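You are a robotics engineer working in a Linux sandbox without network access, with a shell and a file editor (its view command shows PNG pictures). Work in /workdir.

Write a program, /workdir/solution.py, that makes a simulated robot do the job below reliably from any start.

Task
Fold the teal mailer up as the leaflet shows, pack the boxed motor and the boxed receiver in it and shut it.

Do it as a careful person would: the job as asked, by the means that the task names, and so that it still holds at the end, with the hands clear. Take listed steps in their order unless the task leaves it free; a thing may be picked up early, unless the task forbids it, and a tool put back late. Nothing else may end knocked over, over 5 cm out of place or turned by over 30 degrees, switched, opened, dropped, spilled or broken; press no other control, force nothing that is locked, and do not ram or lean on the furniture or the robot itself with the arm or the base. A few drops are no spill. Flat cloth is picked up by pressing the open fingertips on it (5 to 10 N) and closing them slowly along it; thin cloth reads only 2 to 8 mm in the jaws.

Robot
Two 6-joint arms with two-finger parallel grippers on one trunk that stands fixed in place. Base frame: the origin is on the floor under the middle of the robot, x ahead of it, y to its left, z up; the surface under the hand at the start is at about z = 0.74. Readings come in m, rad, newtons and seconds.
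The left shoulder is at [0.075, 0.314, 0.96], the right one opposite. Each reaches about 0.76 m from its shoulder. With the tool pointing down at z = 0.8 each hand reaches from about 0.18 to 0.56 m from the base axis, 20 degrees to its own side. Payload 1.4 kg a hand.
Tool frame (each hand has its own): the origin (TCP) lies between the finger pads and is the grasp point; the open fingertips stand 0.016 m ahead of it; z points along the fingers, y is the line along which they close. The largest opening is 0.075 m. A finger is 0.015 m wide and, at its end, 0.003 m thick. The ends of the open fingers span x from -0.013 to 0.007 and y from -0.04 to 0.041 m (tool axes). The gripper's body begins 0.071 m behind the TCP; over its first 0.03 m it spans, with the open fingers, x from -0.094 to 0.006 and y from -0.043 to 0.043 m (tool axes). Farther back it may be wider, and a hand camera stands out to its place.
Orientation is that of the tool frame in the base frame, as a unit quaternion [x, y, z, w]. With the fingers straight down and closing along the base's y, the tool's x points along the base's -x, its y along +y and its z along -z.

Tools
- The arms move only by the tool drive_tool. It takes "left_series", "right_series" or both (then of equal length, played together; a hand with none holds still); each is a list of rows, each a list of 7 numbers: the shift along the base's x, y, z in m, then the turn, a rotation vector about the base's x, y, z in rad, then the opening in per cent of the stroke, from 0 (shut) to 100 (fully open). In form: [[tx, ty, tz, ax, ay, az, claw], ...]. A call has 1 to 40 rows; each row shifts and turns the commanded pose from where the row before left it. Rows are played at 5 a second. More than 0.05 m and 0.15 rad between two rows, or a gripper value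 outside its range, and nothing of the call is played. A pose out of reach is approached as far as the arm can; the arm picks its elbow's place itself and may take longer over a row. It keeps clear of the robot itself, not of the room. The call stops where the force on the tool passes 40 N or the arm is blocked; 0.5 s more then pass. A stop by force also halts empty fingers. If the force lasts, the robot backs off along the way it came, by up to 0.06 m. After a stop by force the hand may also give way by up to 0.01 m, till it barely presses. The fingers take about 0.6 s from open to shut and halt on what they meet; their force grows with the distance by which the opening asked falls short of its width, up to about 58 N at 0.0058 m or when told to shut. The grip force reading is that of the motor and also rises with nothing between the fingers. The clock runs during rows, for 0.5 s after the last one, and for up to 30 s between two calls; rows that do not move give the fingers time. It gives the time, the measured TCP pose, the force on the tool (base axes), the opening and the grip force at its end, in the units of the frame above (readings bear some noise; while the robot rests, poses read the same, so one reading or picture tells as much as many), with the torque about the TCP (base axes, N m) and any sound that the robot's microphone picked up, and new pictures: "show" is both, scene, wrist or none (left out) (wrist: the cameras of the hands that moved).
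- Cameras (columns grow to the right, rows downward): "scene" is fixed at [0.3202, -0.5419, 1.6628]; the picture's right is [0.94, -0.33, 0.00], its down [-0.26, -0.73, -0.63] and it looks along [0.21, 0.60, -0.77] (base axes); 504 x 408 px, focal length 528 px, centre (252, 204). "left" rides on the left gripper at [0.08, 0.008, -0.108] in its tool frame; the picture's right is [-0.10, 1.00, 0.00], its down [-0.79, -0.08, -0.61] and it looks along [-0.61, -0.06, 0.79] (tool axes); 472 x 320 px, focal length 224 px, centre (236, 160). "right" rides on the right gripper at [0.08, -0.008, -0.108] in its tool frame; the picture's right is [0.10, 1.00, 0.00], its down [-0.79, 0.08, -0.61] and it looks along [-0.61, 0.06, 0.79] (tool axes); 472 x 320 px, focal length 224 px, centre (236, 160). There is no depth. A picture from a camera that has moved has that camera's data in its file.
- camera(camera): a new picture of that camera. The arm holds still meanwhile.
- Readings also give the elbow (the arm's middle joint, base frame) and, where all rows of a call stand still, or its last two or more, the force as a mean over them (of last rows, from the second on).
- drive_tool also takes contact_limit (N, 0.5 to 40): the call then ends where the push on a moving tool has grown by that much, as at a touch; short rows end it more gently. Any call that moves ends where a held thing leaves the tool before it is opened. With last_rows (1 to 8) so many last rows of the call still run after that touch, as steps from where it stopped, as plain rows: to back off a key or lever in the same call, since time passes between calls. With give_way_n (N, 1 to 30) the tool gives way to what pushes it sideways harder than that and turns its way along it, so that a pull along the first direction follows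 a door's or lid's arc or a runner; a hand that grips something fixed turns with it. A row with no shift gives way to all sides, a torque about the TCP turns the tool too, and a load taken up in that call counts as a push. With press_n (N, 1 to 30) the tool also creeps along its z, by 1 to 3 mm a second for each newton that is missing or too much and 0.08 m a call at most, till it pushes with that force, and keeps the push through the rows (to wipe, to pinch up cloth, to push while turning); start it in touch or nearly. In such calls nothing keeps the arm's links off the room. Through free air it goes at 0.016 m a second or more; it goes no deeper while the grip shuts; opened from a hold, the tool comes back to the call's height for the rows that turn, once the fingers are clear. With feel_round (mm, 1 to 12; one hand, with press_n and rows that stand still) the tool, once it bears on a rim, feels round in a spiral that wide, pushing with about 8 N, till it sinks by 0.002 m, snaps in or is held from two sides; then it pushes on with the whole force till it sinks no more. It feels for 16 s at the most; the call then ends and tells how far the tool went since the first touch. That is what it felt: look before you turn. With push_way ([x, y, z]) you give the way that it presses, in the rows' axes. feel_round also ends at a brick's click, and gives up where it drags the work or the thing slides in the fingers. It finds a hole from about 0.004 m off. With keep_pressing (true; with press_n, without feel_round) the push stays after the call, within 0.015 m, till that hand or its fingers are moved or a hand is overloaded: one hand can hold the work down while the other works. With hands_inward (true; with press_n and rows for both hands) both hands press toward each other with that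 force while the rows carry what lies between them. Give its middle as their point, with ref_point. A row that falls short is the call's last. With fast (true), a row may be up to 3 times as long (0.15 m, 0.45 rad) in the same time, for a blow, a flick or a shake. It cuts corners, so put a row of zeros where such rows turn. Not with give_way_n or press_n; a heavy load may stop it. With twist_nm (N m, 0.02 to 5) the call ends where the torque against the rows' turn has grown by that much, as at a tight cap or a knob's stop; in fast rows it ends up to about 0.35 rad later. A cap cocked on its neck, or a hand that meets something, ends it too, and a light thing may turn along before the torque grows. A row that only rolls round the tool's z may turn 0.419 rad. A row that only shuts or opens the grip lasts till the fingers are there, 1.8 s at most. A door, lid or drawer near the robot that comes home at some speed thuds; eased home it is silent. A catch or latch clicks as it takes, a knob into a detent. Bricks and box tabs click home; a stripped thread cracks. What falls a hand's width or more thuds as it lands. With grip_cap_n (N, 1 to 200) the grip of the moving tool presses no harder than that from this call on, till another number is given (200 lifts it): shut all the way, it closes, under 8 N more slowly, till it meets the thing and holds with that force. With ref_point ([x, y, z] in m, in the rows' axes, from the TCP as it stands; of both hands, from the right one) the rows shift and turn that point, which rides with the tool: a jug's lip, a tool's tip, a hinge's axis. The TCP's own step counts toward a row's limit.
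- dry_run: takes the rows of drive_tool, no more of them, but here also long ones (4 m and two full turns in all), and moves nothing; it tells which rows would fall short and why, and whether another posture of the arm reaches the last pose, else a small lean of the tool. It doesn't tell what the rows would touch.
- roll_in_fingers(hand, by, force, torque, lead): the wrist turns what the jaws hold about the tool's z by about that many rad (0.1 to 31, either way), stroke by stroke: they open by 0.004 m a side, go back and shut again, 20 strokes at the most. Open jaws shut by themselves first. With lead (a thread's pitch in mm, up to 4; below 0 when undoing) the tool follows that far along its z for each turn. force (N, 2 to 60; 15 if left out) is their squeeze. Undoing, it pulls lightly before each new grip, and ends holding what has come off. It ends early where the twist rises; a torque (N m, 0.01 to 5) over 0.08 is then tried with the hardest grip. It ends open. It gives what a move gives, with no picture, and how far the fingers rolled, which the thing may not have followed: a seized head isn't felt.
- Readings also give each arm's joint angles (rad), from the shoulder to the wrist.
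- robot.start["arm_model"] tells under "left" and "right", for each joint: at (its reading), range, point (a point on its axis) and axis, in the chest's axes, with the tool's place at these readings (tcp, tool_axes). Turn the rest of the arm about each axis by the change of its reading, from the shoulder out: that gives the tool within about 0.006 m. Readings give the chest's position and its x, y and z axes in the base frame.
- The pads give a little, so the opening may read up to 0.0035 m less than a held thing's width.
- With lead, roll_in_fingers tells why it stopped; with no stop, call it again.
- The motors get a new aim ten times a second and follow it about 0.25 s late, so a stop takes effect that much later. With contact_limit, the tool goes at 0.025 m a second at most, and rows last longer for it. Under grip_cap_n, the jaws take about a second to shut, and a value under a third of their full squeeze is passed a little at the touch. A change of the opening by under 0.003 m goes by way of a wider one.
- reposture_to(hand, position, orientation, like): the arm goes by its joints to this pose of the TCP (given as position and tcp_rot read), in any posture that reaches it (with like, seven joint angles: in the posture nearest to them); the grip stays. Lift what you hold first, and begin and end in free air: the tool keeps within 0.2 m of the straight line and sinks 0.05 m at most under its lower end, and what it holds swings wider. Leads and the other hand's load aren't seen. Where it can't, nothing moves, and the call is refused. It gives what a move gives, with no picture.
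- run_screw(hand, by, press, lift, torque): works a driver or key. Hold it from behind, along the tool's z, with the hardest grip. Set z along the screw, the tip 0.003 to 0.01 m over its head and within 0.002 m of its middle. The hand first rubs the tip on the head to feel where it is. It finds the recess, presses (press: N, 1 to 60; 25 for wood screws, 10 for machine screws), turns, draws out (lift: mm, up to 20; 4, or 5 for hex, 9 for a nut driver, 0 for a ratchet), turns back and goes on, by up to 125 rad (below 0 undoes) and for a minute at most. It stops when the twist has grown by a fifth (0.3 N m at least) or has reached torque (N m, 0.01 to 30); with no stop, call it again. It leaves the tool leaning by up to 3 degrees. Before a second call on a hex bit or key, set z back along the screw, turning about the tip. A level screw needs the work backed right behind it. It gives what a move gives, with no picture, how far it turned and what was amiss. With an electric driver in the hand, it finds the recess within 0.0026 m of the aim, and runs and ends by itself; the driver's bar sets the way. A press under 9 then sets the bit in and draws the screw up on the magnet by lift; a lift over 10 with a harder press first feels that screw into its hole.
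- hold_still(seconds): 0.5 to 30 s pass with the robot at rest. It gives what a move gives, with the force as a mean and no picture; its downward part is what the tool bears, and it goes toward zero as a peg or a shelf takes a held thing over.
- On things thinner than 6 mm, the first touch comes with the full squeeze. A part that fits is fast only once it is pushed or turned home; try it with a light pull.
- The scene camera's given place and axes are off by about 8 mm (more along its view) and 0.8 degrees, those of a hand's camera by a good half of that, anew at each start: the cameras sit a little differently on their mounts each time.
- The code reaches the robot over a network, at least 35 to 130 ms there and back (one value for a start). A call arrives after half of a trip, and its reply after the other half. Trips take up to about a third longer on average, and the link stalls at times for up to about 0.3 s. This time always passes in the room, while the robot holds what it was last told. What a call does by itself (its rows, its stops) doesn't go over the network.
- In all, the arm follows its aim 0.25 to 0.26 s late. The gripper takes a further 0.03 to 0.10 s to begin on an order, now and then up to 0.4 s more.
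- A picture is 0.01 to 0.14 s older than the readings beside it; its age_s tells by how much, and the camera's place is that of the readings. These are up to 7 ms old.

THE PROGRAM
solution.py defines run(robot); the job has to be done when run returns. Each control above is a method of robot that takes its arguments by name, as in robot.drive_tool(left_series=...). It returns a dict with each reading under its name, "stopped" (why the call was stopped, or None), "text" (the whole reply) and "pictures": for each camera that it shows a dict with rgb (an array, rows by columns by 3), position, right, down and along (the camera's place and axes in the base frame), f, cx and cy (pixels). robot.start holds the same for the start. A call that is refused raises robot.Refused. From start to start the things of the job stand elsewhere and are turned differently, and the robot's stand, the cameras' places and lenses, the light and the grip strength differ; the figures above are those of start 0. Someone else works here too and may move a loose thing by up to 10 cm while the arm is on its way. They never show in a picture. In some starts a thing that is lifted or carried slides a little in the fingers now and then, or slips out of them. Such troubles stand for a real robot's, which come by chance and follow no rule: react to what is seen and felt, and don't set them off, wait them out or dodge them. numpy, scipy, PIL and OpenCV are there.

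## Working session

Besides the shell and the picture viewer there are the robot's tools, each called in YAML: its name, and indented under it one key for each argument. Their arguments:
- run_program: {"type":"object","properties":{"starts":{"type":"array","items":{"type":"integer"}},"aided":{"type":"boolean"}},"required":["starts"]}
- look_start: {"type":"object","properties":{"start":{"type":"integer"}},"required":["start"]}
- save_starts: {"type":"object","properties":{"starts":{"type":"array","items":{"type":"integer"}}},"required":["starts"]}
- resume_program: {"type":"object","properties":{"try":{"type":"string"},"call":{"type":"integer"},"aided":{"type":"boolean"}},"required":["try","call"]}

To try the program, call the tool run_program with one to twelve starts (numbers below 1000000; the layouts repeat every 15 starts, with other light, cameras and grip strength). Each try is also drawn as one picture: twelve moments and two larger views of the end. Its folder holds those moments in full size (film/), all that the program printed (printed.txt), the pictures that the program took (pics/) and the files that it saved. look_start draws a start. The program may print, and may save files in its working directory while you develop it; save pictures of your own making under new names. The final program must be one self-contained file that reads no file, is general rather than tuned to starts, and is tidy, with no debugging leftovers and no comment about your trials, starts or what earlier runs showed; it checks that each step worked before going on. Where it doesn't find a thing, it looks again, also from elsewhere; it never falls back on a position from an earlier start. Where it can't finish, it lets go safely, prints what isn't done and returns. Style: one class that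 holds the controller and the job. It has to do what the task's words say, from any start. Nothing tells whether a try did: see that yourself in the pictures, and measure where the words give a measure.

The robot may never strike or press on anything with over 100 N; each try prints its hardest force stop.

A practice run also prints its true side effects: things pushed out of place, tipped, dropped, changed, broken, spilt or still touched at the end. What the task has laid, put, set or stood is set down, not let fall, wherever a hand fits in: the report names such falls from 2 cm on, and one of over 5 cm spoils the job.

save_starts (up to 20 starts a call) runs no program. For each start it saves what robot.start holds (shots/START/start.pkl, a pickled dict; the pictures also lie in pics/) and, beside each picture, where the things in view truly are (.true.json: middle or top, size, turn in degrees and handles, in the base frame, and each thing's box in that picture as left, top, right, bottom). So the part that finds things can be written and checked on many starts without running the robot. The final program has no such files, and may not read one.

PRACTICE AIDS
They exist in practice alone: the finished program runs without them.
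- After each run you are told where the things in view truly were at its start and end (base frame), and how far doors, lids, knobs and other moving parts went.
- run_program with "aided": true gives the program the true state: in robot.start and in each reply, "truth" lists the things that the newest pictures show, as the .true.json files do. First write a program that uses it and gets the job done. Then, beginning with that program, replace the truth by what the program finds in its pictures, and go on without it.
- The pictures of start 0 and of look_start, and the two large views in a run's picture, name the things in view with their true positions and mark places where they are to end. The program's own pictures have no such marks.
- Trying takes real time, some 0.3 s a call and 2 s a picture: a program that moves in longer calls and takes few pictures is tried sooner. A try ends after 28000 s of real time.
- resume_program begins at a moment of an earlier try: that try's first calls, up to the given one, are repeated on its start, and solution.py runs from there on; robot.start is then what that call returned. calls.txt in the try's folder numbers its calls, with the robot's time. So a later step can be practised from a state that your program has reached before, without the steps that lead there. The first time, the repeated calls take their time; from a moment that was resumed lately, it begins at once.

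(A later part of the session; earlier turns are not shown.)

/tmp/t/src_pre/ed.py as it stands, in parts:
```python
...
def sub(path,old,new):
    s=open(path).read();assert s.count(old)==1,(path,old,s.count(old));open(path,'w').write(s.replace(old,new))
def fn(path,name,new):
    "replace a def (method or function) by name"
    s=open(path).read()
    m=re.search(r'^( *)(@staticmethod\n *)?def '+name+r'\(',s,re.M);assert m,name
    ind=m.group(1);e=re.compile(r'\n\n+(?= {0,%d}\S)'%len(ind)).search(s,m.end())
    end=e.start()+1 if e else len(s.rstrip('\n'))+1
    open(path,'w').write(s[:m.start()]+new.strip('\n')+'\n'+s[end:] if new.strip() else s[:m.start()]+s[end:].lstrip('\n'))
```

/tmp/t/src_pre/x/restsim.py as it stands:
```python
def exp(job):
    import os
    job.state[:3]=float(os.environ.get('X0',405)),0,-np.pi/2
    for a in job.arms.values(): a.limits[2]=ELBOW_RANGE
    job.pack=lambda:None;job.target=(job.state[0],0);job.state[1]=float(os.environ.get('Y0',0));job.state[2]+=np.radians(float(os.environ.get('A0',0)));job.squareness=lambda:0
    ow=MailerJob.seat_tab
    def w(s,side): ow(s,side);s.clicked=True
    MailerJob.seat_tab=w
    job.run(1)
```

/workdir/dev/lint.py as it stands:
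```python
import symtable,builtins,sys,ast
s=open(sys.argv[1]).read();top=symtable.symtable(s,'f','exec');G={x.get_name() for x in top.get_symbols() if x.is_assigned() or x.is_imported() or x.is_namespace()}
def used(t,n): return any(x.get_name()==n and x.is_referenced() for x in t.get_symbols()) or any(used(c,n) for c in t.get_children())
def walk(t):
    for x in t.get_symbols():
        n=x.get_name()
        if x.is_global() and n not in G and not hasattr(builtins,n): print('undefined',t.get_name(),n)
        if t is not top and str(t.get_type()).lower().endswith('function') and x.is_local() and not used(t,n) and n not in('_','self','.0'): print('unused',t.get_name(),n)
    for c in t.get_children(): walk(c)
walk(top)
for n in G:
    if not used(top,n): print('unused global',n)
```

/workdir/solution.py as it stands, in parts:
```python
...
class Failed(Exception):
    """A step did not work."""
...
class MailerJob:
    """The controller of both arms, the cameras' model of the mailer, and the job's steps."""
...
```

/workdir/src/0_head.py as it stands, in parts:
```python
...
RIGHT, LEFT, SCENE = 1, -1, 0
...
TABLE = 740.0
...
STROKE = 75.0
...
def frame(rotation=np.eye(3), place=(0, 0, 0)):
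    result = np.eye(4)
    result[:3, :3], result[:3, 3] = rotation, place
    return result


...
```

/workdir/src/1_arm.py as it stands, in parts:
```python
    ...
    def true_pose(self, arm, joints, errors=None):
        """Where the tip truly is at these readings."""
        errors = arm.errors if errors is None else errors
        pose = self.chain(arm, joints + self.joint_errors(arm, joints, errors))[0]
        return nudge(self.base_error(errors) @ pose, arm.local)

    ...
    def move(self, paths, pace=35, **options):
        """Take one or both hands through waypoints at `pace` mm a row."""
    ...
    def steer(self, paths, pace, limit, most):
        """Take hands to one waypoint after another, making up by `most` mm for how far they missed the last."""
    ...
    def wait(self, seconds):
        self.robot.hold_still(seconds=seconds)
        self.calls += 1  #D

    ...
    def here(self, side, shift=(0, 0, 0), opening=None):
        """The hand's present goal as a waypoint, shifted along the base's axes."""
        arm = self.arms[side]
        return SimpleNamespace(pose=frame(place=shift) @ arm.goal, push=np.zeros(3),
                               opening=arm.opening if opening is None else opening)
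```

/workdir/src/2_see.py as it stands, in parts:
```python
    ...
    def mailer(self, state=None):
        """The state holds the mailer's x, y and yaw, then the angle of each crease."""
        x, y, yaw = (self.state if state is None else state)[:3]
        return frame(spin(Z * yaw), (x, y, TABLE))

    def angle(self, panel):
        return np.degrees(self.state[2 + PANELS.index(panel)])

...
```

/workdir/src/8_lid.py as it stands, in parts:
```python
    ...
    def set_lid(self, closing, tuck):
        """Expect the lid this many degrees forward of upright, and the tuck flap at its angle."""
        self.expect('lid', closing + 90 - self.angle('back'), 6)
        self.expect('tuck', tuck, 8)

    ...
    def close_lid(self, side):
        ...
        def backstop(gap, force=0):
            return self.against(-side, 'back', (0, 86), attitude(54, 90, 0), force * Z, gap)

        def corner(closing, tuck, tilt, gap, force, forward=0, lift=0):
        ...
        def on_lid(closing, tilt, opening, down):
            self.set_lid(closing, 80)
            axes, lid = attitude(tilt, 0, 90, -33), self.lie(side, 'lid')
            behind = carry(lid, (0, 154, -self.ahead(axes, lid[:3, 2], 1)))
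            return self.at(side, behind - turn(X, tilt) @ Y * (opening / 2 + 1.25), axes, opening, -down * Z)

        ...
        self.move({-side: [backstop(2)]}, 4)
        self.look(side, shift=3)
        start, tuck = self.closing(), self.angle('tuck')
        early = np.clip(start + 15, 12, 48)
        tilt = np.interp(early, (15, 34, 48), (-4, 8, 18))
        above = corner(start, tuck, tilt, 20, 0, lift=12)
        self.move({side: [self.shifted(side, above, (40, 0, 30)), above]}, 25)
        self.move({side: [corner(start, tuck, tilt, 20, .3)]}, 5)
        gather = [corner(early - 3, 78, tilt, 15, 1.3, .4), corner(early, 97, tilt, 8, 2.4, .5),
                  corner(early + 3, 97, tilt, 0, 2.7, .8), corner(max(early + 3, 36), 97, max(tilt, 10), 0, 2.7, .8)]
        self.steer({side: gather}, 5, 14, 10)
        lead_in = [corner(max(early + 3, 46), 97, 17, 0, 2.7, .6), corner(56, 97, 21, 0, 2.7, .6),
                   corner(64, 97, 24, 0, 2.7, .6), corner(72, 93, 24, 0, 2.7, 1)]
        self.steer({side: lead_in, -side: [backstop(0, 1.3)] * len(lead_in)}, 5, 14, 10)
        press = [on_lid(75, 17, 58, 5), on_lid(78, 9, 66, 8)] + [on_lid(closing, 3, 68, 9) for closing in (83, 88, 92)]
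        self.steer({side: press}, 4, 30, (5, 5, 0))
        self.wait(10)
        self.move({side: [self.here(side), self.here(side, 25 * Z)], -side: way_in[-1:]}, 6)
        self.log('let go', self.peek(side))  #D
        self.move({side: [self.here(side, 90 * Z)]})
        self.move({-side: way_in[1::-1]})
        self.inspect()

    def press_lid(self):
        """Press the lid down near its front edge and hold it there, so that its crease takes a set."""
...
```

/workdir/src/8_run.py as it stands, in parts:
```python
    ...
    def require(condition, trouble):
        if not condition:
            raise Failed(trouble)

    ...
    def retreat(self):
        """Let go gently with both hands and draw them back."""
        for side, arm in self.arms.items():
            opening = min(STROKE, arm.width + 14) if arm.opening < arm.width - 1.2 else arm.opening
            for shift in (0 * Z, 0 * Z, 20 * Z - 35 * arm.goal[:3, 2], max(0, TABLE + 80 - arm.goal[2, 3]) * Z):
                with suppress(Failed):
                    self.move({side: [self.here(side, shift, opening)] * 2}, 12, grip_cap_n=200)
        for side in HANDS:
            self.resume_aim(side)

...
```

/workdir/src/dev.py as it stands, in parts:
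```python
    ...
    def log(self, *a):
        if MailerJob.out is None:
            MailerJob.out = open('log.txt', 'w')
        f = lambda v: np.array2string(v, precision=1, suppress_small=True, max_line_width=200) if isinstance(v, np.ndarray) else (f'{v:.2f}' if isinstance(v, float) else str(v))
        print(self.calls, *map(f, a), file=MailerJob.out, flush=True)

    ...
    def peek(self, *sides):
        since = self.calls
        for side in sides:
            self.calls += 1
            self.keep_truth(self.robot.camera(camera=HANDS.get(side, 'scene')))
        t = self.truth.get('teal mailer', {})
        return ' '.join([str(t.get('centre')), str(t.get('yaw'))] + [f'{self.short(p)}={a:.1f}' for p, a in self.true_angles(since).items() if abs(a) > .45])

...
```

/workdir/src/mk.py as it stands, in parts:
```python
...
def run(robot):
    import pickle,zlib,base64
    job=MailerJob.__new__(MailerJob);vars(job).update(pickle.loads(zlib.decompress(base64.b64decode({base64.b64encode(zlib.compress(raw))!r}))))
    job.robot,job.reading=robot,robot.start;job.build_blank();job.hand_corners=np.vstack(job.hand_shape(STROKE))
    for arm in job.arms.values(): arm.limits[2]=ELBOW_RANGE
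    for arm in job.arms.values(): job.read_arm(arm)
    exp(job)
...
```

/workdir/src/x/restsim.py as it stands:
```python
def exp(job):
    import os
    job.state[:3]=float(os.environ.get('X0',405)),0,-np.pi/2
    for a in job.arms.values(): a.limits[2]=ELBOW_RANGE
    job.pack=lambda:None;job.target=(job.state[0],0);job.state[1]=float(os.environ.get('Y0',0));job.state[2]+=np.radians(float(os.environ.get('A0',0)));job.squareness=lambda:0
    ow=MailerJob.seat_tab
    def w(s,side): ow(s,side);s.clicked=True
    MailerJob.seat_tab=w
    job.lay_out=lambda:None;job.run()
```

View /workdir/pics/a.png

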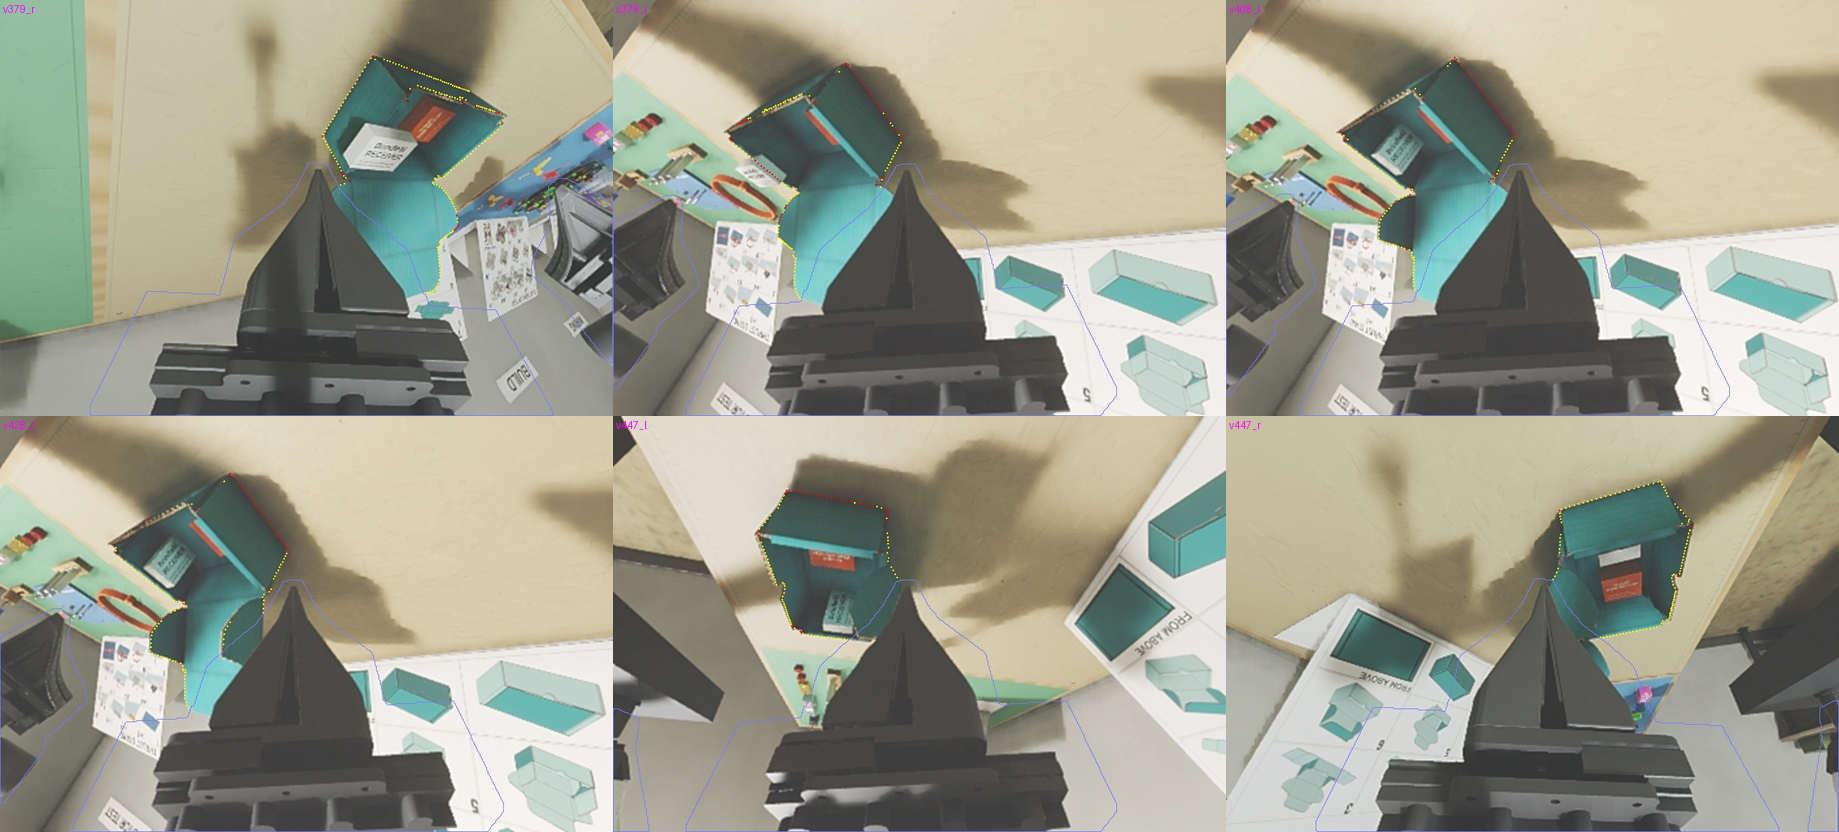

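```bash
cd /workdir; cat src/4_boxes.py
```

```text
    # ---- Finding the boxes ----

    @staticmethod
    def box_colour(view, name):
        """An image that rises by about 1 from the surroundings to the box."""
        red, green, blue = np.moveaxis(view.rgb, 2, 0)
        if name == 'motor':
            redness, yellowness = np.log((red + 15) / (green + 15)), np.log((green + 15) / (blue + 15))
            mat = (redness + yellowness > 0) & (redness > -.15) & (view.hidden == 0)
            orange = np.clip((redness - np.median(np.r_[redness[mat], .08]) - .05) / .2, 0, 1.6)
            orange = np.float32(orange * np.clip(yellowness / .1 + 1.2, 0, 1))
            return cv2.morphologyEx(orange, cv2.MORPH_CLOSE, np.ones((3, 3)))
        white = np.minimum(np.minimum(red, green), blue)
        return (np.log(white + 20) - .4 * np.log(275 - white)) / .33

    def box_scores(self, view, name, colour, places, slack):
        """How well a box at each x, y and yaw matches a view: 1 if its outline and its top show clearly."""
        half = np.array(BOXES[name]) / 2
        normals = np.repeat([X, Y, -X, -Y], 7, 0)
        rim = (normals + cross(Z, normals) * np.tile(np.linspace(-.85, .85, 7), 4)[:, None]) * half
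        top = np.array([(x, y, 0) for x in np.linspace(-.6, .6, 7) for y in np.linspace(-.5, .5, 5)]) * half
        axes = Rotation.from_rotvec(places[:, 2:] * Z).as_matrix().transpose(0, 2, 1)
        middles = np.c_[places[:, :2], np.full(len(places), TABLE + 2 * half[2])][:, None]
        rim, normals, top = rim @ axes + middles, normals @ axes, top @ axes + middles
        sight = rim - self.camera_of(view)[:3, 3]
        if name == 'motor':
            rim[..., 2] -= 2 * half[2] * (np.sum(sight * normals, 2) < 0)
        step = normals * (slack + 1.2 * np.linalg.norm(sight, axis=2, keepdims=True) / view.focal)
        inner, outer, top = (self.sample(colour, self.project(view, points), np.nan)
                             for points in (rim - step, rim + step, top))
        sides = np.nan_to_num(np.clip(inner - outer, -1, 1)).reshape(-1, 4, 7).mean(2)
        if name == 'motor':
            top = top - np.median(np.nan_to_num(outer), 1)[:, None]
        else:
            top = 2 * (np.median(np.nan_to_num(inner), 1)[:, None] - top)
        top = np.clip(1.6 * np.nan_to_num(np.clip(top, -1, 1)).mean(1), 0, 1)
        return .5 * sides.mean(1) + .25 * np.sort(sides, 1)[:, :2].mean(1) + .25 * top

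    def spot_box(self, view, name, middle, half):
        """The likeliest places of a box within `half` mm of a point, best first, with their scores."""
        colour, cell = self.box_colour(view, name), 4
        plan = np.uint8(self.from_above(view, 10 * colour, middle, half + 40, cell, BOXES[name][2]))
        seen = self.from_above(view, 1 - view.hidden, middle, half + 40, cell, BOXES[name][2])
        odd = np.float32(plan) - cv2.medianBlur(plan, 25)
        odd = cv2.GaussianBlur(np.minimum(np.maximum(odd, -odd / 3), 15) * seen, (0, 0), 3.5)[10:-10, 10:-10]
        peaks = np.argwhere((odd == cv2.dilate(odd, np.ones((9, 9)))) & (odd > 2))
        colour[view.hidden > 0] = np.nan
        found = []
        for peak in sorted(peaks, key=lambda peak: -odd[tuple(peak)])[:40]:
            place = np.r_[middle[:2] + peak * cell - half, 0]
            for step, turns in ((5, range(0, 180, 15)), (1.5, range(-9, 10, 3)), (.5, range(-3, 4))):
                shifts = step * np.arange(-3, 4)
                trials = place + np.stack(np.meshgrid(shifts, shifts, np.radians(turns)), -1).reshape(-1, 3)
                scores = self.box_scores(view, name, colour, trials, .8 + step / 2)
                place = trials[scores > scores.max() - .01].mean(0) if step < 1 else trials[np.argmax(scores)]
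                if scores.max() < .2:
                    break
            top = np.r_[place[:2], TABLE + BOXES[name][2]] + 8 * np.array([X, Y, -X, -Y])
            teal = self.sample(view.teal, self.project(view, top))
            found.append((scores.max() - .15 * teal.min(), place))
        return sorted(found, key=lambda pair: -pair[0])

    def note_box(self, name, views, middle, half, least, bonus=0):
        """Keep the best place at which the views show a box, if clearly enough; the expected place has a bonus."""
        def credit(place):
            return bonus * (np.linalg.norm(place[:2] - middle[:2]) < 12) - .15 * (self.room(place[None])[0] < 15)

        found = [(score + credit(place), place)
                 for view in views for score, place in self.spot_box(view, name, middle, half)]
        score, place = max(found, key=lambda pair: pair[0], default=(0, None))
        self.log_box(name, views, score, place, middle, half)  #D
        if score > least:
            self.boxes[name] = place
        return score > least

    def survey(self, number):
        """Views of the whole mat from one of the lookouts."""
        place, angles = LOOKOUTS[number % len(LOOKOUTS)]
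        origin = self.square_frame((0, 0))
        self.travel({side: [self.at(side, place, attitude(*angles), STROKE, origin=origin)] for side in HANDS})
        return [self.take(side) for side in (SCENE, RIGHT, LEFT)]

    def find_box(self, name, views=None):
        """Look for a box all over the mat."""
        for number in range(2 * len(LOOKOUTS)):
            views = views or self.survey(number)
            if self.note_box(name, views, np.array([470, 0]), 520, .75 if number < len(LOOKOUTS) else .55):
                return
            views = None
        raise Failed(f'the {name} is nowhere to be seen')

    # ---- Handling the boxes ----

    def box_grip(self, grip, place, rise=0, opening=0, down=0, back=0):
        """A waypoint with the fingertips about a box, or above it."""
        origin = self.mailer(np.r_[place[:2], place[2] + grip.quarter * np.pi / 2])
        return self.at(grip.side, (back + 4 * np.sin(np.radians(grip.skew)), 0, GRIP_HEIGHT + rise),
                       attitude(0, 0, 90, grip.skew), opening, -down * Z, origin)

    def strain(self, grip, place):
        """How awkward a grip is for its arm; infinite if it is out of reach or touches the mailer."""
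        arm = self.arms[grip.side]
        try:
            joints = np.array([self.joints_for(arm, self.box_grip(grip, place, rise).pose, USUAL_POSTURE)
                               for rise in (0, 90)])
        except Failed:
            return np.inf
        hand = carry(self.box_grip(grip, place).pose, self.hand_corners)
        local = carry(np.linalg.inv(self.mailer()), hand)
        crowded = self.angle('back') > 30 and (np.abs(local[:, :2] - (0, 25)) < (92, 88)).all(1).any()
        easy = (EASY_JOINTS[0] <= joints).all() and (joints <= EASY_JOINTS[1]).all()
        if crowded or not easy or self.trunk_room(arm, joints[0]) < 0:
            return np.inf
        return np.sum((2 * (joints[0] - EASY_JOINTS.mean(0)) / np.ptp(EASY_JOINTS, axis=0)) ** 2)

    def box_grips(self, name, place, for_packing=False):
        """The ways to take hold of a box, easiest first; far away also askew, so that the jaws turn the box."""
        side = RIGHT if place[1] < 0 else LEFT
        choices = [(range(4), (0, -10, -20, -30, -40)), (np.add.outer(range(4), (-.22, 0, .22)).flat, (-38, -46))]
        if for_packing:
            choices = [((0, 2) if name == 'receiver' else range(4), (-10, -20, -30))]
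        for quarters, skews in choices:
            grips = [SimpleNamespace(side=side, quarter=quarter, skew=skew) for quarter in quarters for skew in skews]
            for grip in grips:
                grip.width = BOXES[name][1 - round(grip.quarter) % 2]
                grip.cost = (self.strain(grip, place) + abs(grip.skew + 10) / 40 + grip.width / 20
                             + (grip.quarter % 1 > 0))
            grips = sorted((grip for grip in grips if grip.cost < np.inf), key=lambda grip: grip.cost)
            if grips:
                break
        return grips

    def approach_box(self, name):
        """Bring the nearer hand over a box, searching for the box anew if it is gone. Tells whether it got there."""
        for number in range(4):
            place = self.boxes[name]
            grips = self.box_grips(name, place)
            if not grips:
                return False
            grip = grips[number * len(grips) // 4]
            self.travel({grip.side: [self.box_grip(grip, place, 110, STROKE, back=5 - grip.skew)]})
            if self.note_box(name, [self.take(grip.side)], place, 120, .65, .25):
                return bool(self.box_grips(name, self.boxes[name]))
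            self.find_box(name)
        raise Failed(f'the {name} is not where it was seen')

    def pick_box(self, name, grip):
        """Lift a box off the table. Tells whether the hand holds it."""
        side, seen = grip.side, self.boxes[name]
        self.move({side: [self.box_grip(grip, seen, rise, STROKE) for rise in (90, 50)]})
        if not self.note_box(name, [self.take(side)], seen, 40, .6, .3):
            return False
        place = self.boxes[name]
        place[2] = seen[2] + wrap(place[2] - seen[2], np.pi / 2 if name == 'motor' else np.pi)
        if np.linalg.norm((place - seen) * (1, 1, 60)) > 22:
            return False
        self.move({side: [self.box_grip(grip, place, rise, STROKE) for rise in (25, 0)]}, 8)
        if self.tip(side)[2] < GRIP_HEIGHT + 6:
            self.move({side: [self.box_grip(grip, place)] * 7}, grip_cap_n=BOX_SQUEEZE)
        if self.holds(grip):
            self.move({side: [self.box_grip(grip, place, 30)]}, 8)
        if not self.holds(grip):
            self.withdraw(side)
            return False
        return True

    def holds(self, grip):
        """Whether the jaws stand as far apart as the box is wide."""
        return abs(self.arms[grip.side].width - grip.width + 1) < 5

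    def withdraw(self, side, opening=STROKE):
        """Open the fingers and lift them straight up."""
        self.move({side: [self.here(side, opening=opening)] * 4}, grip_cap_n=200)
        self.move({side: [self.here(side, 25 * Z)]}, 8)
        self.move({side: [self.here(side, 80 * Z)]})

    def set_box(self, grip, place, level=0):
        """Lower a held box until it rests, and let go. Tells whether it was held until then."""
        for rise, down, pace in ((12, 0, 10), (0, 3, 3)):
            if self.holds(grip):
                self.move({grip.side: [self.box_grip(grip, place, level + rise),
                                       self.box_grip(grip, place, level + rise, down=down)]}, pace)
                self.require(self.tip(grip.side)[2] < 50 or not self.holds(grip), 'the box rests on a wall')
        held = self.holds(grip)
        self.withdraw(grip.side, grip.width + 5 if held else 0)
        return held

    def shift_box(self, name, grip, deliver):
        """Pick a box up and deliver it to a new place; if that fails, put it back."""
        if not self.pick_box(name, grip):
            return
        try:
            deliver()
        except Failed:
            if self.holds(grip):
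                self.resume_aim(grip.side)
                self.move({grip.side: [self.here(grip.side, 40 * Z), self.box_grip(grip, self.boxes[name], 85)]}, 20)
                self.set_box(grip, self.boxes[name])
            raise

    def parking(self, name):
        """A grip on a box, and a place out of the way from which it can be packed."""
        place = self.boxes[name]
        grips = self.box_grips(name, place)
        outward = 1 if place[1] > 0 else -1
        spots = np.array([(x, outward * y) for x in range(440, 640, 10) for y in range(170, 400, 10)], float)
        costs = (np.linalg.norm(spots - (self.target[0] + 100, outward * 290), axis=1)
                 - 12 * self.merit(name, spots) + 12 * np.maximum(38 - self.room(spots), 0))
        for spot in spots[np.argsort(costs)[:20]]:
            for yaw in sorted(range(0, 360, 15), key=lambda yaw: abs(wrap(yaw + 15 * outward, 180))):
                goal = np.r_[spot, np.radians(yaw)]
                for grip in grips:
                    if (abs(wrap(goal[2] - place[2], 2 * np.pi)) < 2 and self.strain(grip, goal) < np.inf
                            and self.box_grips(name, goal, for_packing=True)):
                        return grip, goal
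        raise Failed(f'there is no place to put the {name} aside')

    def park_box(self, name):
        """Move a box to where it is out of the way."""
        def deliver():
            self.move({grip.side: [self.box_grip(grip, goal, 30)]}, 20)
            if self.set_box(grip, goal):
                self.boxes[name] = goal

        grip, goal = self.parking(name)
        self.log('park', name, vars(grip), self.boxes[name], goal)  #D
        self.shift_box(name, grip, deliver)

    def clear_mat(self):
        """Put aside the boxes that lie in the way of the blank or of the hands."""
        for name in BOXES:
            enough = -6
            for _ in range(7):
                self.require(self.approach_box(name), f'the {name} is out of reach')
                if self.merit(name, self.boxes[name][None, :2])[0] > enough:
                    break
                self.park_box(name)
                enough = min(enough, self.merit(name, self.parking(name)[1][None, :2])[0] - 20)
            else:
                raise Failed(f'the {name} could not be put aside')

    def in_mailer(self, name):
        """A box's x and y in the mailer's frame."""
        return carry(np.linalg.inv(self.mailer()), (*self.boxes[name][:2], TABLE))[:2]

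    def depth_in_mailer(self, name):
        """By how many mm a box's middle lies within the mailer's walls."""
        return min((72, 42) - np.abs(self.in_mailer(name)))

    def stow_box(self, name, grip):
        """Carry the held box over the mailer and set it down in the half away from the other box."""
        def inside(x):
            return np.r_[carry(self.mailer(), (x, 1, 0))[:2], self.state[2]]

        other, = set(BOXES) - {name}
        side, square = grip.side, SimpleNamespace(**{**vars(grip), 'quarter': 0})
        divide = 0 if self.depth_in_mailer(other) > 0 else self.in_mailer(name)[0]
        slot = -34 if self.in_mailer(other)[0] > divide else 34
        self.move({side: [self.box_grip(grip, self.boxes[name], 70),
                          self.box_grip(square, inside(side * 190), 85)]}, 20)
        if self.holds(grip):
            self.look(-side)
            self.move({side: [self.box_grip(square, inside(slot), 85)]}, 20)
        held = self.set_box(square, inside(slot), CARD)
        self.move({side: [self.at(side, (side * slot - 25, 0, 115), attitude(0, 0, 90), STROKE)]})
        if held:
            self.boxes[name] = inside(slot)
        seen = self.note_box(name, [self.take(side)], inside(slot), 40, .55)
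        self.stand_by(side)
        if not held and not seen:
            self.find_box(name)

    def pack_box(self, name):
        """Put a box in the mailer, or first where it can be gripped for that."""
        if not self.approach_box(name):
            if self.depth_in_mailer(name) < 0:
                self.require(abs(self.boxes[name][1]) < 220, f'the {name} is out of reach')
                self.inspect()
                self.slide_mailer((self.target[0], -140 * np.sign(self.boxes[name][1])))
            return
        grips = self.box_grips(name, self.boxes[name], for_packing=True)
        if not grips or abs(self.state[1]) > 70 and abs(self.boxes[name][1]) < 200:
            self.park_box(name)
        elif abs(self.state[1]) > 70:
            self.inspect()
            self.slide_mailer(self.target)
        else:
            self.log('pack', name, vars(grips[0]))  #D
            self.shift_box(name, grips[0], partial(self.stow_box, name, grips[0]))
            if self.depth_in_mailer(name) > 0:
                self.inspect()
```

```bash
cd /workdir; grep -n "steer(" src/[0-8]*.py; cat src/7_sides.py; sed -n '/def locate/,$p' src/2_see.py
```

```text
src/1_arm.py:206:    def steer(self, paths, pace, limit, most):
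src/8_lid.py:115:        self.steer({side: gather}, 5, 14, 10)
src/8_lid.py:118:        self.steer({side: lead_in, -side: [backstop(0, 1.3)] * len(lead_in)}, 5, 14, 10)
src/8_lid.py:120:        self.steer({side: press}, 4, 30, (5, 5, 0))
    # ---- Side walls ----

    def strip(self, side):
        """The angles of a side strip's three creases."""
        return [self.angle((name, side)) for name in ('outer', 'top', 'inner')]

    def note_strip(self, side, *degrees):
        for name, value in zip(('outer', 'top', 'inner'), degrees):
            self.note(side, name, value, 8 if name == 'outer' else 4)

    def lift_strip(self, side):
        """Get the fingertips under a side strip while the mailer is tipped, and crease its outer wall."""
        def poker(degrees, force=0, gap=0):
            self.note_strip(side, degrees, force * 3, force * 2)
            return self.against(side, 'inner', (185, -8), attitude(50, 90, 0, -20), force * Z, gap)

        self.slide_mailer(self.target)
        under = self.at(side, (187, -10, 9), attitude(50, 90, 0, -20))
        self.move({side: [self.shifted(side, under, (70, 0, 90)), self.shifted(side, under, (60, 0, 30))]})
        self.move({-side: [self.at(-side, (40, 50, 140), attitude(14, 45, 70))]})
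        release = self.tip_up(-side, 28, self.angle('back') - 5)
        self.move({side: [self.shifted(side, under, (30, 0, 3)), under]}, 12)
        self.move({-side: release + [self.at(-side, (35, 65, 125), attitude(14, 60, 50))]}, 15)
        self.pin(-side, self.angle('back'))
        self.move({side: [poker(degrees, 1.4) for degrees in range(20, 91, 10)]}, 8)
        self.log('raised', self.peek(-side))  #D
        self.move({side: [poker(70, .7), poker(48), poker(40, gap=10)]}, 14)
        self.move({side: [self.shifted(side, poker(40, gap=10), (45, 0, 15))]})
        self.note_strip(side, 41, 1, 1)
        self.look(side, -side, shift=8)
        self.let_go(-side, 110)
        self.inspect()

    def wrap_strip(self, side):
        """Lead the strip over the ears and down into the mailer with one finger."""
        def finger(angles, normal=0, push=(0, 0, 0), gap=0, opening=58):
            self.note_strip(side, *angles)
            opening = min(opening, .7 * sum(angles))
            panel = self.lie(side, 'inner')
            tilt = np.interp(sum(angles), (90, 135, 160, 195, 220, 240), (48, 50, 40, 31, 18, 4))
            axes = attitude(tilt, 90, 0, np.interp(sum(angles), (100, 200), (-20, -32)))
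            place = carry(panel, (188, -8, -gap - self.ahead(axes, panel[:3, 2], 1)))
            return self.at(side, place + turn(Y, tilt) @ X * opening / 2, axes, opening, panel[:3, 2] * normal + push)

        rest = np.minimum(self.strip(side), (89, 75, 35))
        start = finger(rest, gap=5)
        self.move({side: [self.shifted(side, start, (35, 0, np.interp(sum(rest), (50, 170), (-5, 55))))]})
        self.move({side: [start]}, 10)
        for group in [[((60, 3, 2), 1), ((75, 4, 3), 1.3), ((89, 6, 5), 1.6), ((90, 16, 12), 2.6),
                       ((90, 35, 11), 2.2), ((90, 55, 9), 1.8, -.5 * X), ((90, 75, 10), 1.5, -X)],
                      [((89, 92, 18), 1.8, -X), ((88, 92, 40), 2), ((88, 90, 60), 2)]]:
            self.move({side: [finger(np.maximum(angles, rest), *step) for angles, *step in group]}, 5)
            self.log(group[-1][0], self.peek(-side))  #D
        self.move({side: [finger((88, 90, 60), 2, opening=opening) for opening in (50, 42, 36)]}, 5)

    def seat_tab(self, side):
        """Squeeze the folded wall lightly and stroke down it, until its tab clicks into the slot."""
        def jaws(opening, height=24, down=0, outside=87.4):
            place = (outside - max(opening, 12.5) / 2, 2, height)
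            return self.at(side, place, attitude(-4, 90, 0, -32), opening, -down * Z)

        self.move({side: [jaws(opening) for opening in (28, 28, 22, 22, 18, 18)]}, 5)
        for opening, squeeze, down in TAB_STROKES:
            self.move({side: [jaws(18, 29)] * 2 + [jaws(opening, 29)] * 3}, 4, grip_cap_n=squeeze)
            self.move({side: [jaws(opening, 21, .6 * down), jaws(opening, 13, down)]}, 2)
            self.log('stroked', opening, squeeze, down, self.tip(side), self.arms[side].width, self.clicked, self.peek(-side))  #D
            height = max(self.tip(side)[2], 13)
            self.move({side: [jaws(opening, height, 2)] + [jaws(18, height, 2)] * 3}, 4)
            if self.clicked or height > 42:
                break
        self.move({side: [jaws(30, outside=97)] * 3}, 5, grip_cap_n=200)
        self.log('open', self.peek(-side))  #D
        self.move({side: [jaws(30, 90, outside=97)]}, 12)
        self.note_strip(side, *(89, 82, 97) if self.clicked else (54, 48, 64))

    def press_wall(self, side):
        """Press a side wall's top level, so that its tab goes home and its creases take a set."""
        def presser(height, force=0):
            return self.at(side, (77, 0, height + 3), attitude(0, 90, 0, -32), push=-force * Z)

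        self.move({side: [presser(85), presser(85), presser(68)]}, 15)
        self.move({side: [presser(61), presser(61, 12)]}, 3)
        self.log('pressed', self.peek(-side))  #D
        self.wait(8)
        self.move({side: [presser(61), presser(90)]}, 8)
        self.note_strip(side, 89, 87, 92)

    def lean_lid(self, side):
        """Bend the lid back, out of the hands' way."""
        def finger(degrees, force=0, gap=0):
            self.expect('lid', degrees, 6)
            panel = self.lie(side, 'tuck')
            return self.at(side, carry(panel, (42, 213, CARD + 3 + gap)), attitude(48, 45, 40),
                           push=-force * panel[:3, 2])

        rest = self.angle('lid')
        self.move({side: [finger(rest, gap=45), finger(rest, gap=8)]})
        self.move({side: [finger(degrees, 1.3) for degrees in np.linspace(rest - 8, -42, 5)]}, 10)
        self.wait(6)
        self.move({side: [finger(-25, .5), finger(-10), finger(-10, gap=45)]}, 15)
        self.expect('lid', -20, 8)

    def hold_back_wall(self, side):
        """Take the back wall by an ear and press it down, just short of upright, where it clears the side strip."""
        def grip(degrees, opening=0, back=0, down=0):
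            self.expect('back', degrees, 3)
            return self.pinch(side, 'back ear', 83, (105, 74), axes, opening, back, push=-down * Z, origin=origin)

        rest, origin, aim = self.angle('back'), self.mailer(), 88
        self.expect('back', 90, 3)
        axes = self.lie(side, 'back ear', 90)[:3, :3].T @ attitude(-1.5, 90, 0, -50)
        self.move({side: [grip(rest, 30, 90), grip(rest, 30, 45)]})
        self.move({side: [grip(rest, 30), grip(rest, 12), grip(rest, 0), grip(rest, 0)]}, 10)
        self.move({side: [grip(degrees, down=5) for degrees in np.linspace(rest, aim, 5)]}, 6)
        self.note(side, 'back ear', 85, 4)
        for _ in range(3):
            self.move({side: [grip(aim, down=9), grip(aim, down=14)]}, 6)
            if not self.look(-side, shift=6) or 85.5 < self.angle('back') < 89.3:
                break
            aim += np.clip(87.5 - self.angle('back'), -4, 4)

    def clamp(self, side, y=-6):
        """Hold the mailer by the top of a finished side wall."""
        def jaws(height, opening, down=0):
            return self.at(side, (79.7, y - (height - 46) * .25, height), attitude(1.5, 90, 0, -52), opening, -down * Z)

        self.move({side: [jaws(100, 34), jaws(70, 34), jaws(46, 34)]}, 20)
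        self.move({side: [jaws(46, 16), jaws(46, 4), jaws(46, 4), jaws(46, 4, 8)]})

    def release(self, side, crease=0, degrees=0):
        """Let go of a wall, after easing it back about its crease so that it does not snap."""
        arm, origin = self.arms[side], self.mailer()
        held = np.linalg.inv(origin) @ self.true_pose(arm, arm.joints)
        pose = origin @ hinge(X, Y * crease, np.radians(degrees)) @ held
        self.move({side: [SimpleNamespace(pose=pose, opening=arm.opening, push=-down * Z) for down in (3, 1)]}, 3)
        self.move({side: [self.here(side, opening=opening) for opening in (8, 8, 12, 12, 18, 18)]})
        self.move({side: [self.here(side, 40 * Z - 35 * pose[:3, 2])]}, 15)

    def carry_mailer(self, side, target):
        """Slide the held mailer until it lies square at the target."""
        arm, start, end = self.arms[side], self.mailer(), self.square_frame(target)
        held = np.linalg.inv(start) @ self.true_pose(arm, arm.joints)
        self.move({side: [SimpleNamespace(pose=origin @ held, opening=arm.opening, push=-Z)
                          for origin in (start, end)]}, 6)
        self.state[:3] = *target, -np.pi / 2

    def slide_mailer(self, target):
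        """Take the mailer by its front wall and slide it to a place, unless it lies about there."""
        swing = wrap(self.state[2] + np.pi / 2, 2 * np.pi)
        if np.linalg.norm(np.r_[self.state[:2] - target, 150 * swing]) > 26 and self.closing() < 15:
            side = LEFT if 250 * swing + self.state[1] + target[1] > 0 else RIGHT
            self.log('slide mailer', side, target)  #D
            self.stand_by(-side)
            self.hold_front_wall(side, self.angle('front'))
            self.carry_mailer(side, target)
            self.release(side)
            self.inspect()
    def locate(self, views, state, spread):
        """Fit the model; try other angles for creases in doubt, and other places if it fits badly."""
        def better(start, loosened=(), doubts=()):
            loose = (best.prior[1] if best else spread).copy()
            for index, doubt in zip(loosened, doubts):
                loose[index], loose[:, index], loose[index, index] = 0, 0, doubt ** 2
            fit = self.fit(views, start, loose)
            fit.score, fit.prior = self.support(views, fit.state), (start, loose)
            fit = best if best and (best.score > fit.score - 2 or best.share > fit.share + .15) else fit
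            for view, twist in zip(views, fit.twists):
                view.twist = twist
            return fit

        best = None
        best = better(state)
        for thorough in (False, True):
            if best.share < .62:
                place = self.slide_onto_teal(views, best.state)[:3]
                best = better(np.r_[place, best.prior[0][3:]], (0, 1, 2), (10, 10, .08))
            for carrier in range(1, len(PANELS)):
                index, missing = 2 + carrier, (best.sought - best.found)[self.rides_on[:, carrier]].sum()
                if spread[index, index] > .08 ** 2 or thorough and missing > .2 * best.sought.sum():
                    angles = state[index] + np.radians(np.r_[-150:-30:6, -30:30:3, 30:151:6])
                    angles = angles[(angles > -.8) & (angles < 2.8)]
                    trials = np.tile(best.state, (len(angles), 1))
                    trials[:, index] = angles
                    angle = max(trials, key=lambda trial: self.support(views, trial, carrier)
                                - min(15 * abs(trial[index] - state[index]), 14))[index]
                    if abs(angle - best.state[index]) > .04:
                        start = np.r_[best.state[:3], best.prior[0][3:]]
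                        start[index] = angle
                        best = better(start, [index], [.1])
            if best.share > .55:
                break
        return best

    def look(self, *sides, shift=4):
        """Update the model of the mailer, which may have slid by `shift` mm. Tells whether the cameras showed it."""
        since = self.calls  #D
        views = [self.take(side) for side in sides]
        spread = self.spread + np.diag(np.r_[shift, shift, shift / 150, [.01] * (len(PANELS) - 1)] ** 2)
        true = self.true_angles(since)  #D
        self.save_look(views, spread, true)  #D
        fit = self.locate(views, self.state, spread)
        if self.closing() > 60:
            ajar = self.state.copy()
            ajar[[2 + PANELS.index('lid'), 2 + PANELS.index('tuck')]] = np.radians((40, 55))
            fit = max(fit, self.locate(views, ajar, spread), key=lambda each: each.score)
        self.report(views, fit, true)  #D
        if fit.share > .55:
            self.state, self.spread = fit.state, fit.spread
            for view, twist in zip(views, fit.twists):
                if view.side != SCENE:
                    self.arms[view.side].local = twist
        for arm in self.arms.values():
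            arm.goal = self.true_pose(arm, arm.wanted)
        self.require(fit.share > .25 or fit.sought.sum() < 100, 'the mailer is not as it should be')
        return fit.share > .55
```

```bash
cd /workdir; cp -r src dev/src_115; cd src; python3 - <<'E'
from ed import *
fn('1_arm.py','steer','''    def steer(self, paths, pace, limit, most, enough=np.inf):
        """Take hands to one waypoint after another, making up by `most` mm for how far they missed the last.
        They try a waypoint again while they are not near enough to it."""
        def go(points):
            self.move({side: [SimpleNamespace(**{**vars(point), 'pose': frame(place=extra[side]) @ point.pose})]
                       for side, point in zip(paths, points)}, pace)
            lags = []
            for side, point in zip(paths, points):
                arm = self.arms[side]
                miss = (point.pose - self.true_pose(arm, arm.joints))[:3, 3]
                self.log('  steer', side, miss @ self.mailer()[:3, :3], extra[side] @ self.mailer()[:3, :3], self.peek(side) if self.angle('tuck') > 20 and side == RIGHT else '')  #D
                extra[side] = np.clip(extra[side] + .7 * miss, np.negative(most), most)
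                lags.append(np.linalg.norm(miss))
            self.require(max(lags) < limit, 'a hand is held up')
            return max(lags)

        extra = {side: np.zeros(3) for side in paths}
        for waypoints in zip(*paths.values()):
            for _ in range(3):
                if go(waypoints) < enough:
                    break
''')
sub('8_lid.py','''        gather = [corner(early - 3, 78, tilt, 15, 1.3, .4), corner(early, 97, tilt, 8, 2.4, .5),
                  corner(early + 3, 97, tilt, 0, 2.7, .8), corner(max(early + 3, 36), 97, max(tilt, 10), 0, 2.7, .8)]
        self.steer({side: gather}, 5, 14, 10)
        lead_in = [corner(max(early + 3, 46), 97, 17, 0, 2.7, .6), corner(56, 97, 21, 0, 2.7, .6),
                   corner(64, 97, 24, 0, 2.7, .6), corner(72, 93, 24, 0, 2.7, 1)]
        self.steer({side: lead_in, -side: [backstop(0, 1.3)] * len(lead_in)}, 5, 14, 10)
        press = [on_lid(75, 17, 58, 5), on_lid(78, 9, 66, 8)] + [on_lid(closing, 3, 68, 9) for closing in (83, 88, 92)]
        self.steer({side: press}, 4, 30, (5, 5, 0))
        self.wait(10)
        self.move({side: [self.here(side), self.here(side, 25 * Z)], -side: way_in[-1:]}, 6)
''','''        gather = [corner(early - 3, 78, tilt, 15, 1.3, .4), corner(early, 97, tilt, 8, 2.4, .5),
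                  corner(early + 3, 97, tilt, 0, 2.7, .8), corner(max(early + 3, 36), 97, max(tilt, 10), 0, 2.7, 1.3)]
        lead_in = [corner(max(early + 3, 46), 97, 17, 0, 2.7, 1.4), corner(56, 97, 21, 0, 2.7, 1.4),
                   corner(64, 97, 24, 0, 2.7, 1.1), corner(72, 93, 24, 0, 2.7, 1.1)]
        press = [on_lid(75, 17, 58, 5), on_lid(78, 9, 66, 8)] + [on_lid(closing, 3, 68, 9) for closing in (83, 88, 92)]
        try:
            self.steer({side: gather}, 5, 18, 10, 8.5)
            self.steer({side: lead_in, -side: [backstop(0, 1.3)] * len(lead_in)}, 5, 18, 13, 8.5)
            self.steer({side: press}, 4, 30, (5, 5, 0))
            self.wait(10)
        except Failed as trouble:
            print(f'The lid does not go in: {trouble}.')
            self.log('TROUBLE lid', trouble)  #D
            self.set_lid(15, 68)
        self.move({side: [self.here(side, rise * Z, 68) for rise in (0, 25)], -side: way_in[-1:]}, 6)
''')
sub('8_run.py','''        for side, arm in self.arms.items():
            opening = min(STROKE, arm.width + 14) if arm.opening < arm.width - 1.2 else arm.opening
            for shift in (0 * Z, 0 * Z, 20 * Z - 35 * arm.goal[:3, 2], max(0, TABLE + 80 - arm.goal[2, 3]) * Z):
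''','''        clear = TABLE + (140 if self.angle('tuck') > 20 else 80)
        for side, arm in self.arms.items():
            opening = min(STROKE, arm.width + 14) if arm.opening < arm.width - 1.2 else arm.opening
            for shift in (0 * Z, 0 * Z, 20 * Z - 35 * arm.goal[:3, 2], max(0, clear - arm.goal[2, 3]) * Z):
''')
E
cat ed.py; grep -h "steer -1" ../runs/115_start*/log.txt | awk '{$1="";print}' | cut -c1-60 | head -40
```

```text
import re
def sub(path,old,new):
    s=open(path).read();assert s.count(old)==1,(path,old,s.count(old));open(path,'w').write(s.replace(old,new))
def fn(path,name,new):
    "replace a def (method or function) by name"
    s=open(path).read()
    m=re.search(r'^( *)(@staticmethod\n *)?def '+name+r'\(',s,re.M);assert m,name
    ind=m.group(1);e=re.compile(r'\n\n+(?= {0,%d}\S)'%len(ind)).search(s,m.end())
    end=e.start()+1 if e else len(s.rstrip('\n'))+1
    open(path,'w').write(s[:m.start()]+new.strip('\n')+'\n'+s[end:] if new.strip() else s[:m.start()]+s[end:].lstrip('\n'))
 steer -1 [0.5 4.1 2.7] [0. 0. 0.]
 steer -1 [0.2 3.4 0.4] [0.3 2.9 1.9]
 steer -1 [-0.5 -0.7 -3.6] [0.5 5.2 2.2]
 steer -1 [0.4 0.8 0.5] [ 0.1 4.7 -0.3]
 steer -1 [-0.6 3.1 3.5] [0. 0. 0.]
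 steer -1 [0.3 2.2 2.1] [-0.4 2.2 2.4]
 steer -1 [ 0.7 1.5 -0.6] [-0.2 3.7 3.9]
 steer -1 [ 0.2 0.5 -0.8] [0.3 4.8 3.5]
 steer -1 [-1.2 2.6 4.4] [0. 0. 0.]
 steer -1 [0.8 1.3 0.8] [-0.8 1.8 3.1]
 steer -1 [0.6 1.1 0.2] [-0.3 2.7 3.6]
 steer -1 [-0. 1. -0.2] [0.1 3.5 3.8]
 steer -1 [-0.6 3.5 3.5] [0. 0. 0.]
 steer -1 [1.1 2.4 2.4] [-0.4 2.4 2.5]
 steer -1 [-0.1 0.1 -1.8] [0.4 4.1 4.2]
 steer -1 [ 0.2 -0.6 -1.5] [0.3 4.2 2.9]
 steer -1 [2.1 5. 4.9] [0. 0. 0.]
 steer -1 [-1.8 2.6 3.4] [0. 0. 0.]
 steer -1 [1.7 1.9 1. ] [-1.3 1.8 2.3]
 steer -1 [0.6 2.5 1.5] [-0.1 3.1 3.1]
 steer -1 [0.7 1.5 0.6] [0.3 4.9 4.1]
 steer -1 [1.3 3.1 3.4] [0. 0. 0.]
 steer -1 [0.9 2.4 0.2] [0.9 2.2 2.4]
 steer -1 [ 0. 1.2 -0.1] [1.5 3.8 2.6]
 steer -1 [-0.4 -0. -0.2] [1.6 4.7 2.5]
 steer -1 [0.3 4.5 4.2] [0. 0. 0.]
 steer -1 [ 0.9 1.3 -0.3] [0.2 3.2 2.9]
 steer -1 [-0.4 0.5 -0.2] [0.8 4.1 2.7]
 steer -1 [-0. -0.2 -0.4] [0.5 4.4 2.6]
 steer -1 [1. 4.1 2.7] [0. 0. 0.]
 steer -1 [ 1.1 3.1 -0.2] [0.7 2.9 1.9]
 steer -1 [ 0.6 0.9 -1.1] [1.5 5.1 1.7]
 steer -1 [-0.3 -0.5 -0. ] [1.9 5.7 0.9]
 steer -1 [-0.3 2.9 2.4] [0. 0. 0.]
 steer -1 [0.7 2.4 1.8] [-0.2 2. 1.7]
 steer -1 [ 0.3 1. -0.8] [0.3 3.7 2.9]
 steer -1 [ 0.4 0.4 -0.9] [0.5 4.4 2.4]
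```

```bash
cd /workdir/src; cat > x/abort.py <<'E'
def exp(job):
    mode = int(abs(job.reading['right_position'][2]) * 1e4 + abs(job.reading['left_position'][1]) * 1e4) % 8
    job.log('INJECT', mode)
    steer, state = job.steer, {'n': 0}
    def my_steer(paths, *a):
        state['n'] += 1
        if state['n'] == 2 and mode < 3:
            steer({s: p[:mode + 1] for s, p in paths.items()}, *a)
            raise Failed('injected')
        return steer(paths, *a)
    job.steer = my_steer
    MailerJob.mark = lambda self, name: self.log('MARK', name, 't=%.0f' % self.reading['time_s'])
    job.run()
E
./mk.py restsim.py 114_start70 s1; timeout 500 python3 ../dev/sim.py 2>&1 | tail -8 | cut -c1-200; ./mk.py abort.py; python3 ../dev/lint.py ../solution.py
```

```text
resume runs/114_start70 95
341 ['fold_flaps:2136', 'achieve:2022', 'tilt_lid:1866'] lJ3 0.11
343 ['achieve:2022', 'tilt_lid:1867', 'leave_tuck:1843'] lJ3 0.11
367 ['achieve:2022', 'square_up:1952', 'go:1946'] rBODY 175 J3 2.54
368 ['achieve:2022', 'square_up:1953', 'go:1946'] rBODY 177 J3 2.45
370 ['achieve:2022', 'square_up:1956', 'go:1946'] rBODY 175 J3 2.47
371 ['achieve:2022', 'square_up:1957', 'go:1946'] rBODY 184 J3 2.54
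The mailer is folded, packed and shut.
ok t=674
unused move done
unused hand_shape sign
unused robot_mask cube
unused robot_mask tip
unused tip_corners width
unused solve_errors sighting
unused solve_errors fingertips
unused solve_errors place
unused gather_sightings origin
unused gather_sightings place
unused gather_sightings angles
unused note_box credit
unused survey place
unused survey angles
unused survey origin
unused box_grips side
unused box_grips skews
unused merit name
unused merit local
unused slide_blank origin
unused fingers steps
unused strip side
unused carry_mailer held
unused go steps
unused inspect place
unused inspect angles
unused inspect origin
unused gap shift
unused curl k
unused global roll
unused global curl
unused global run
```

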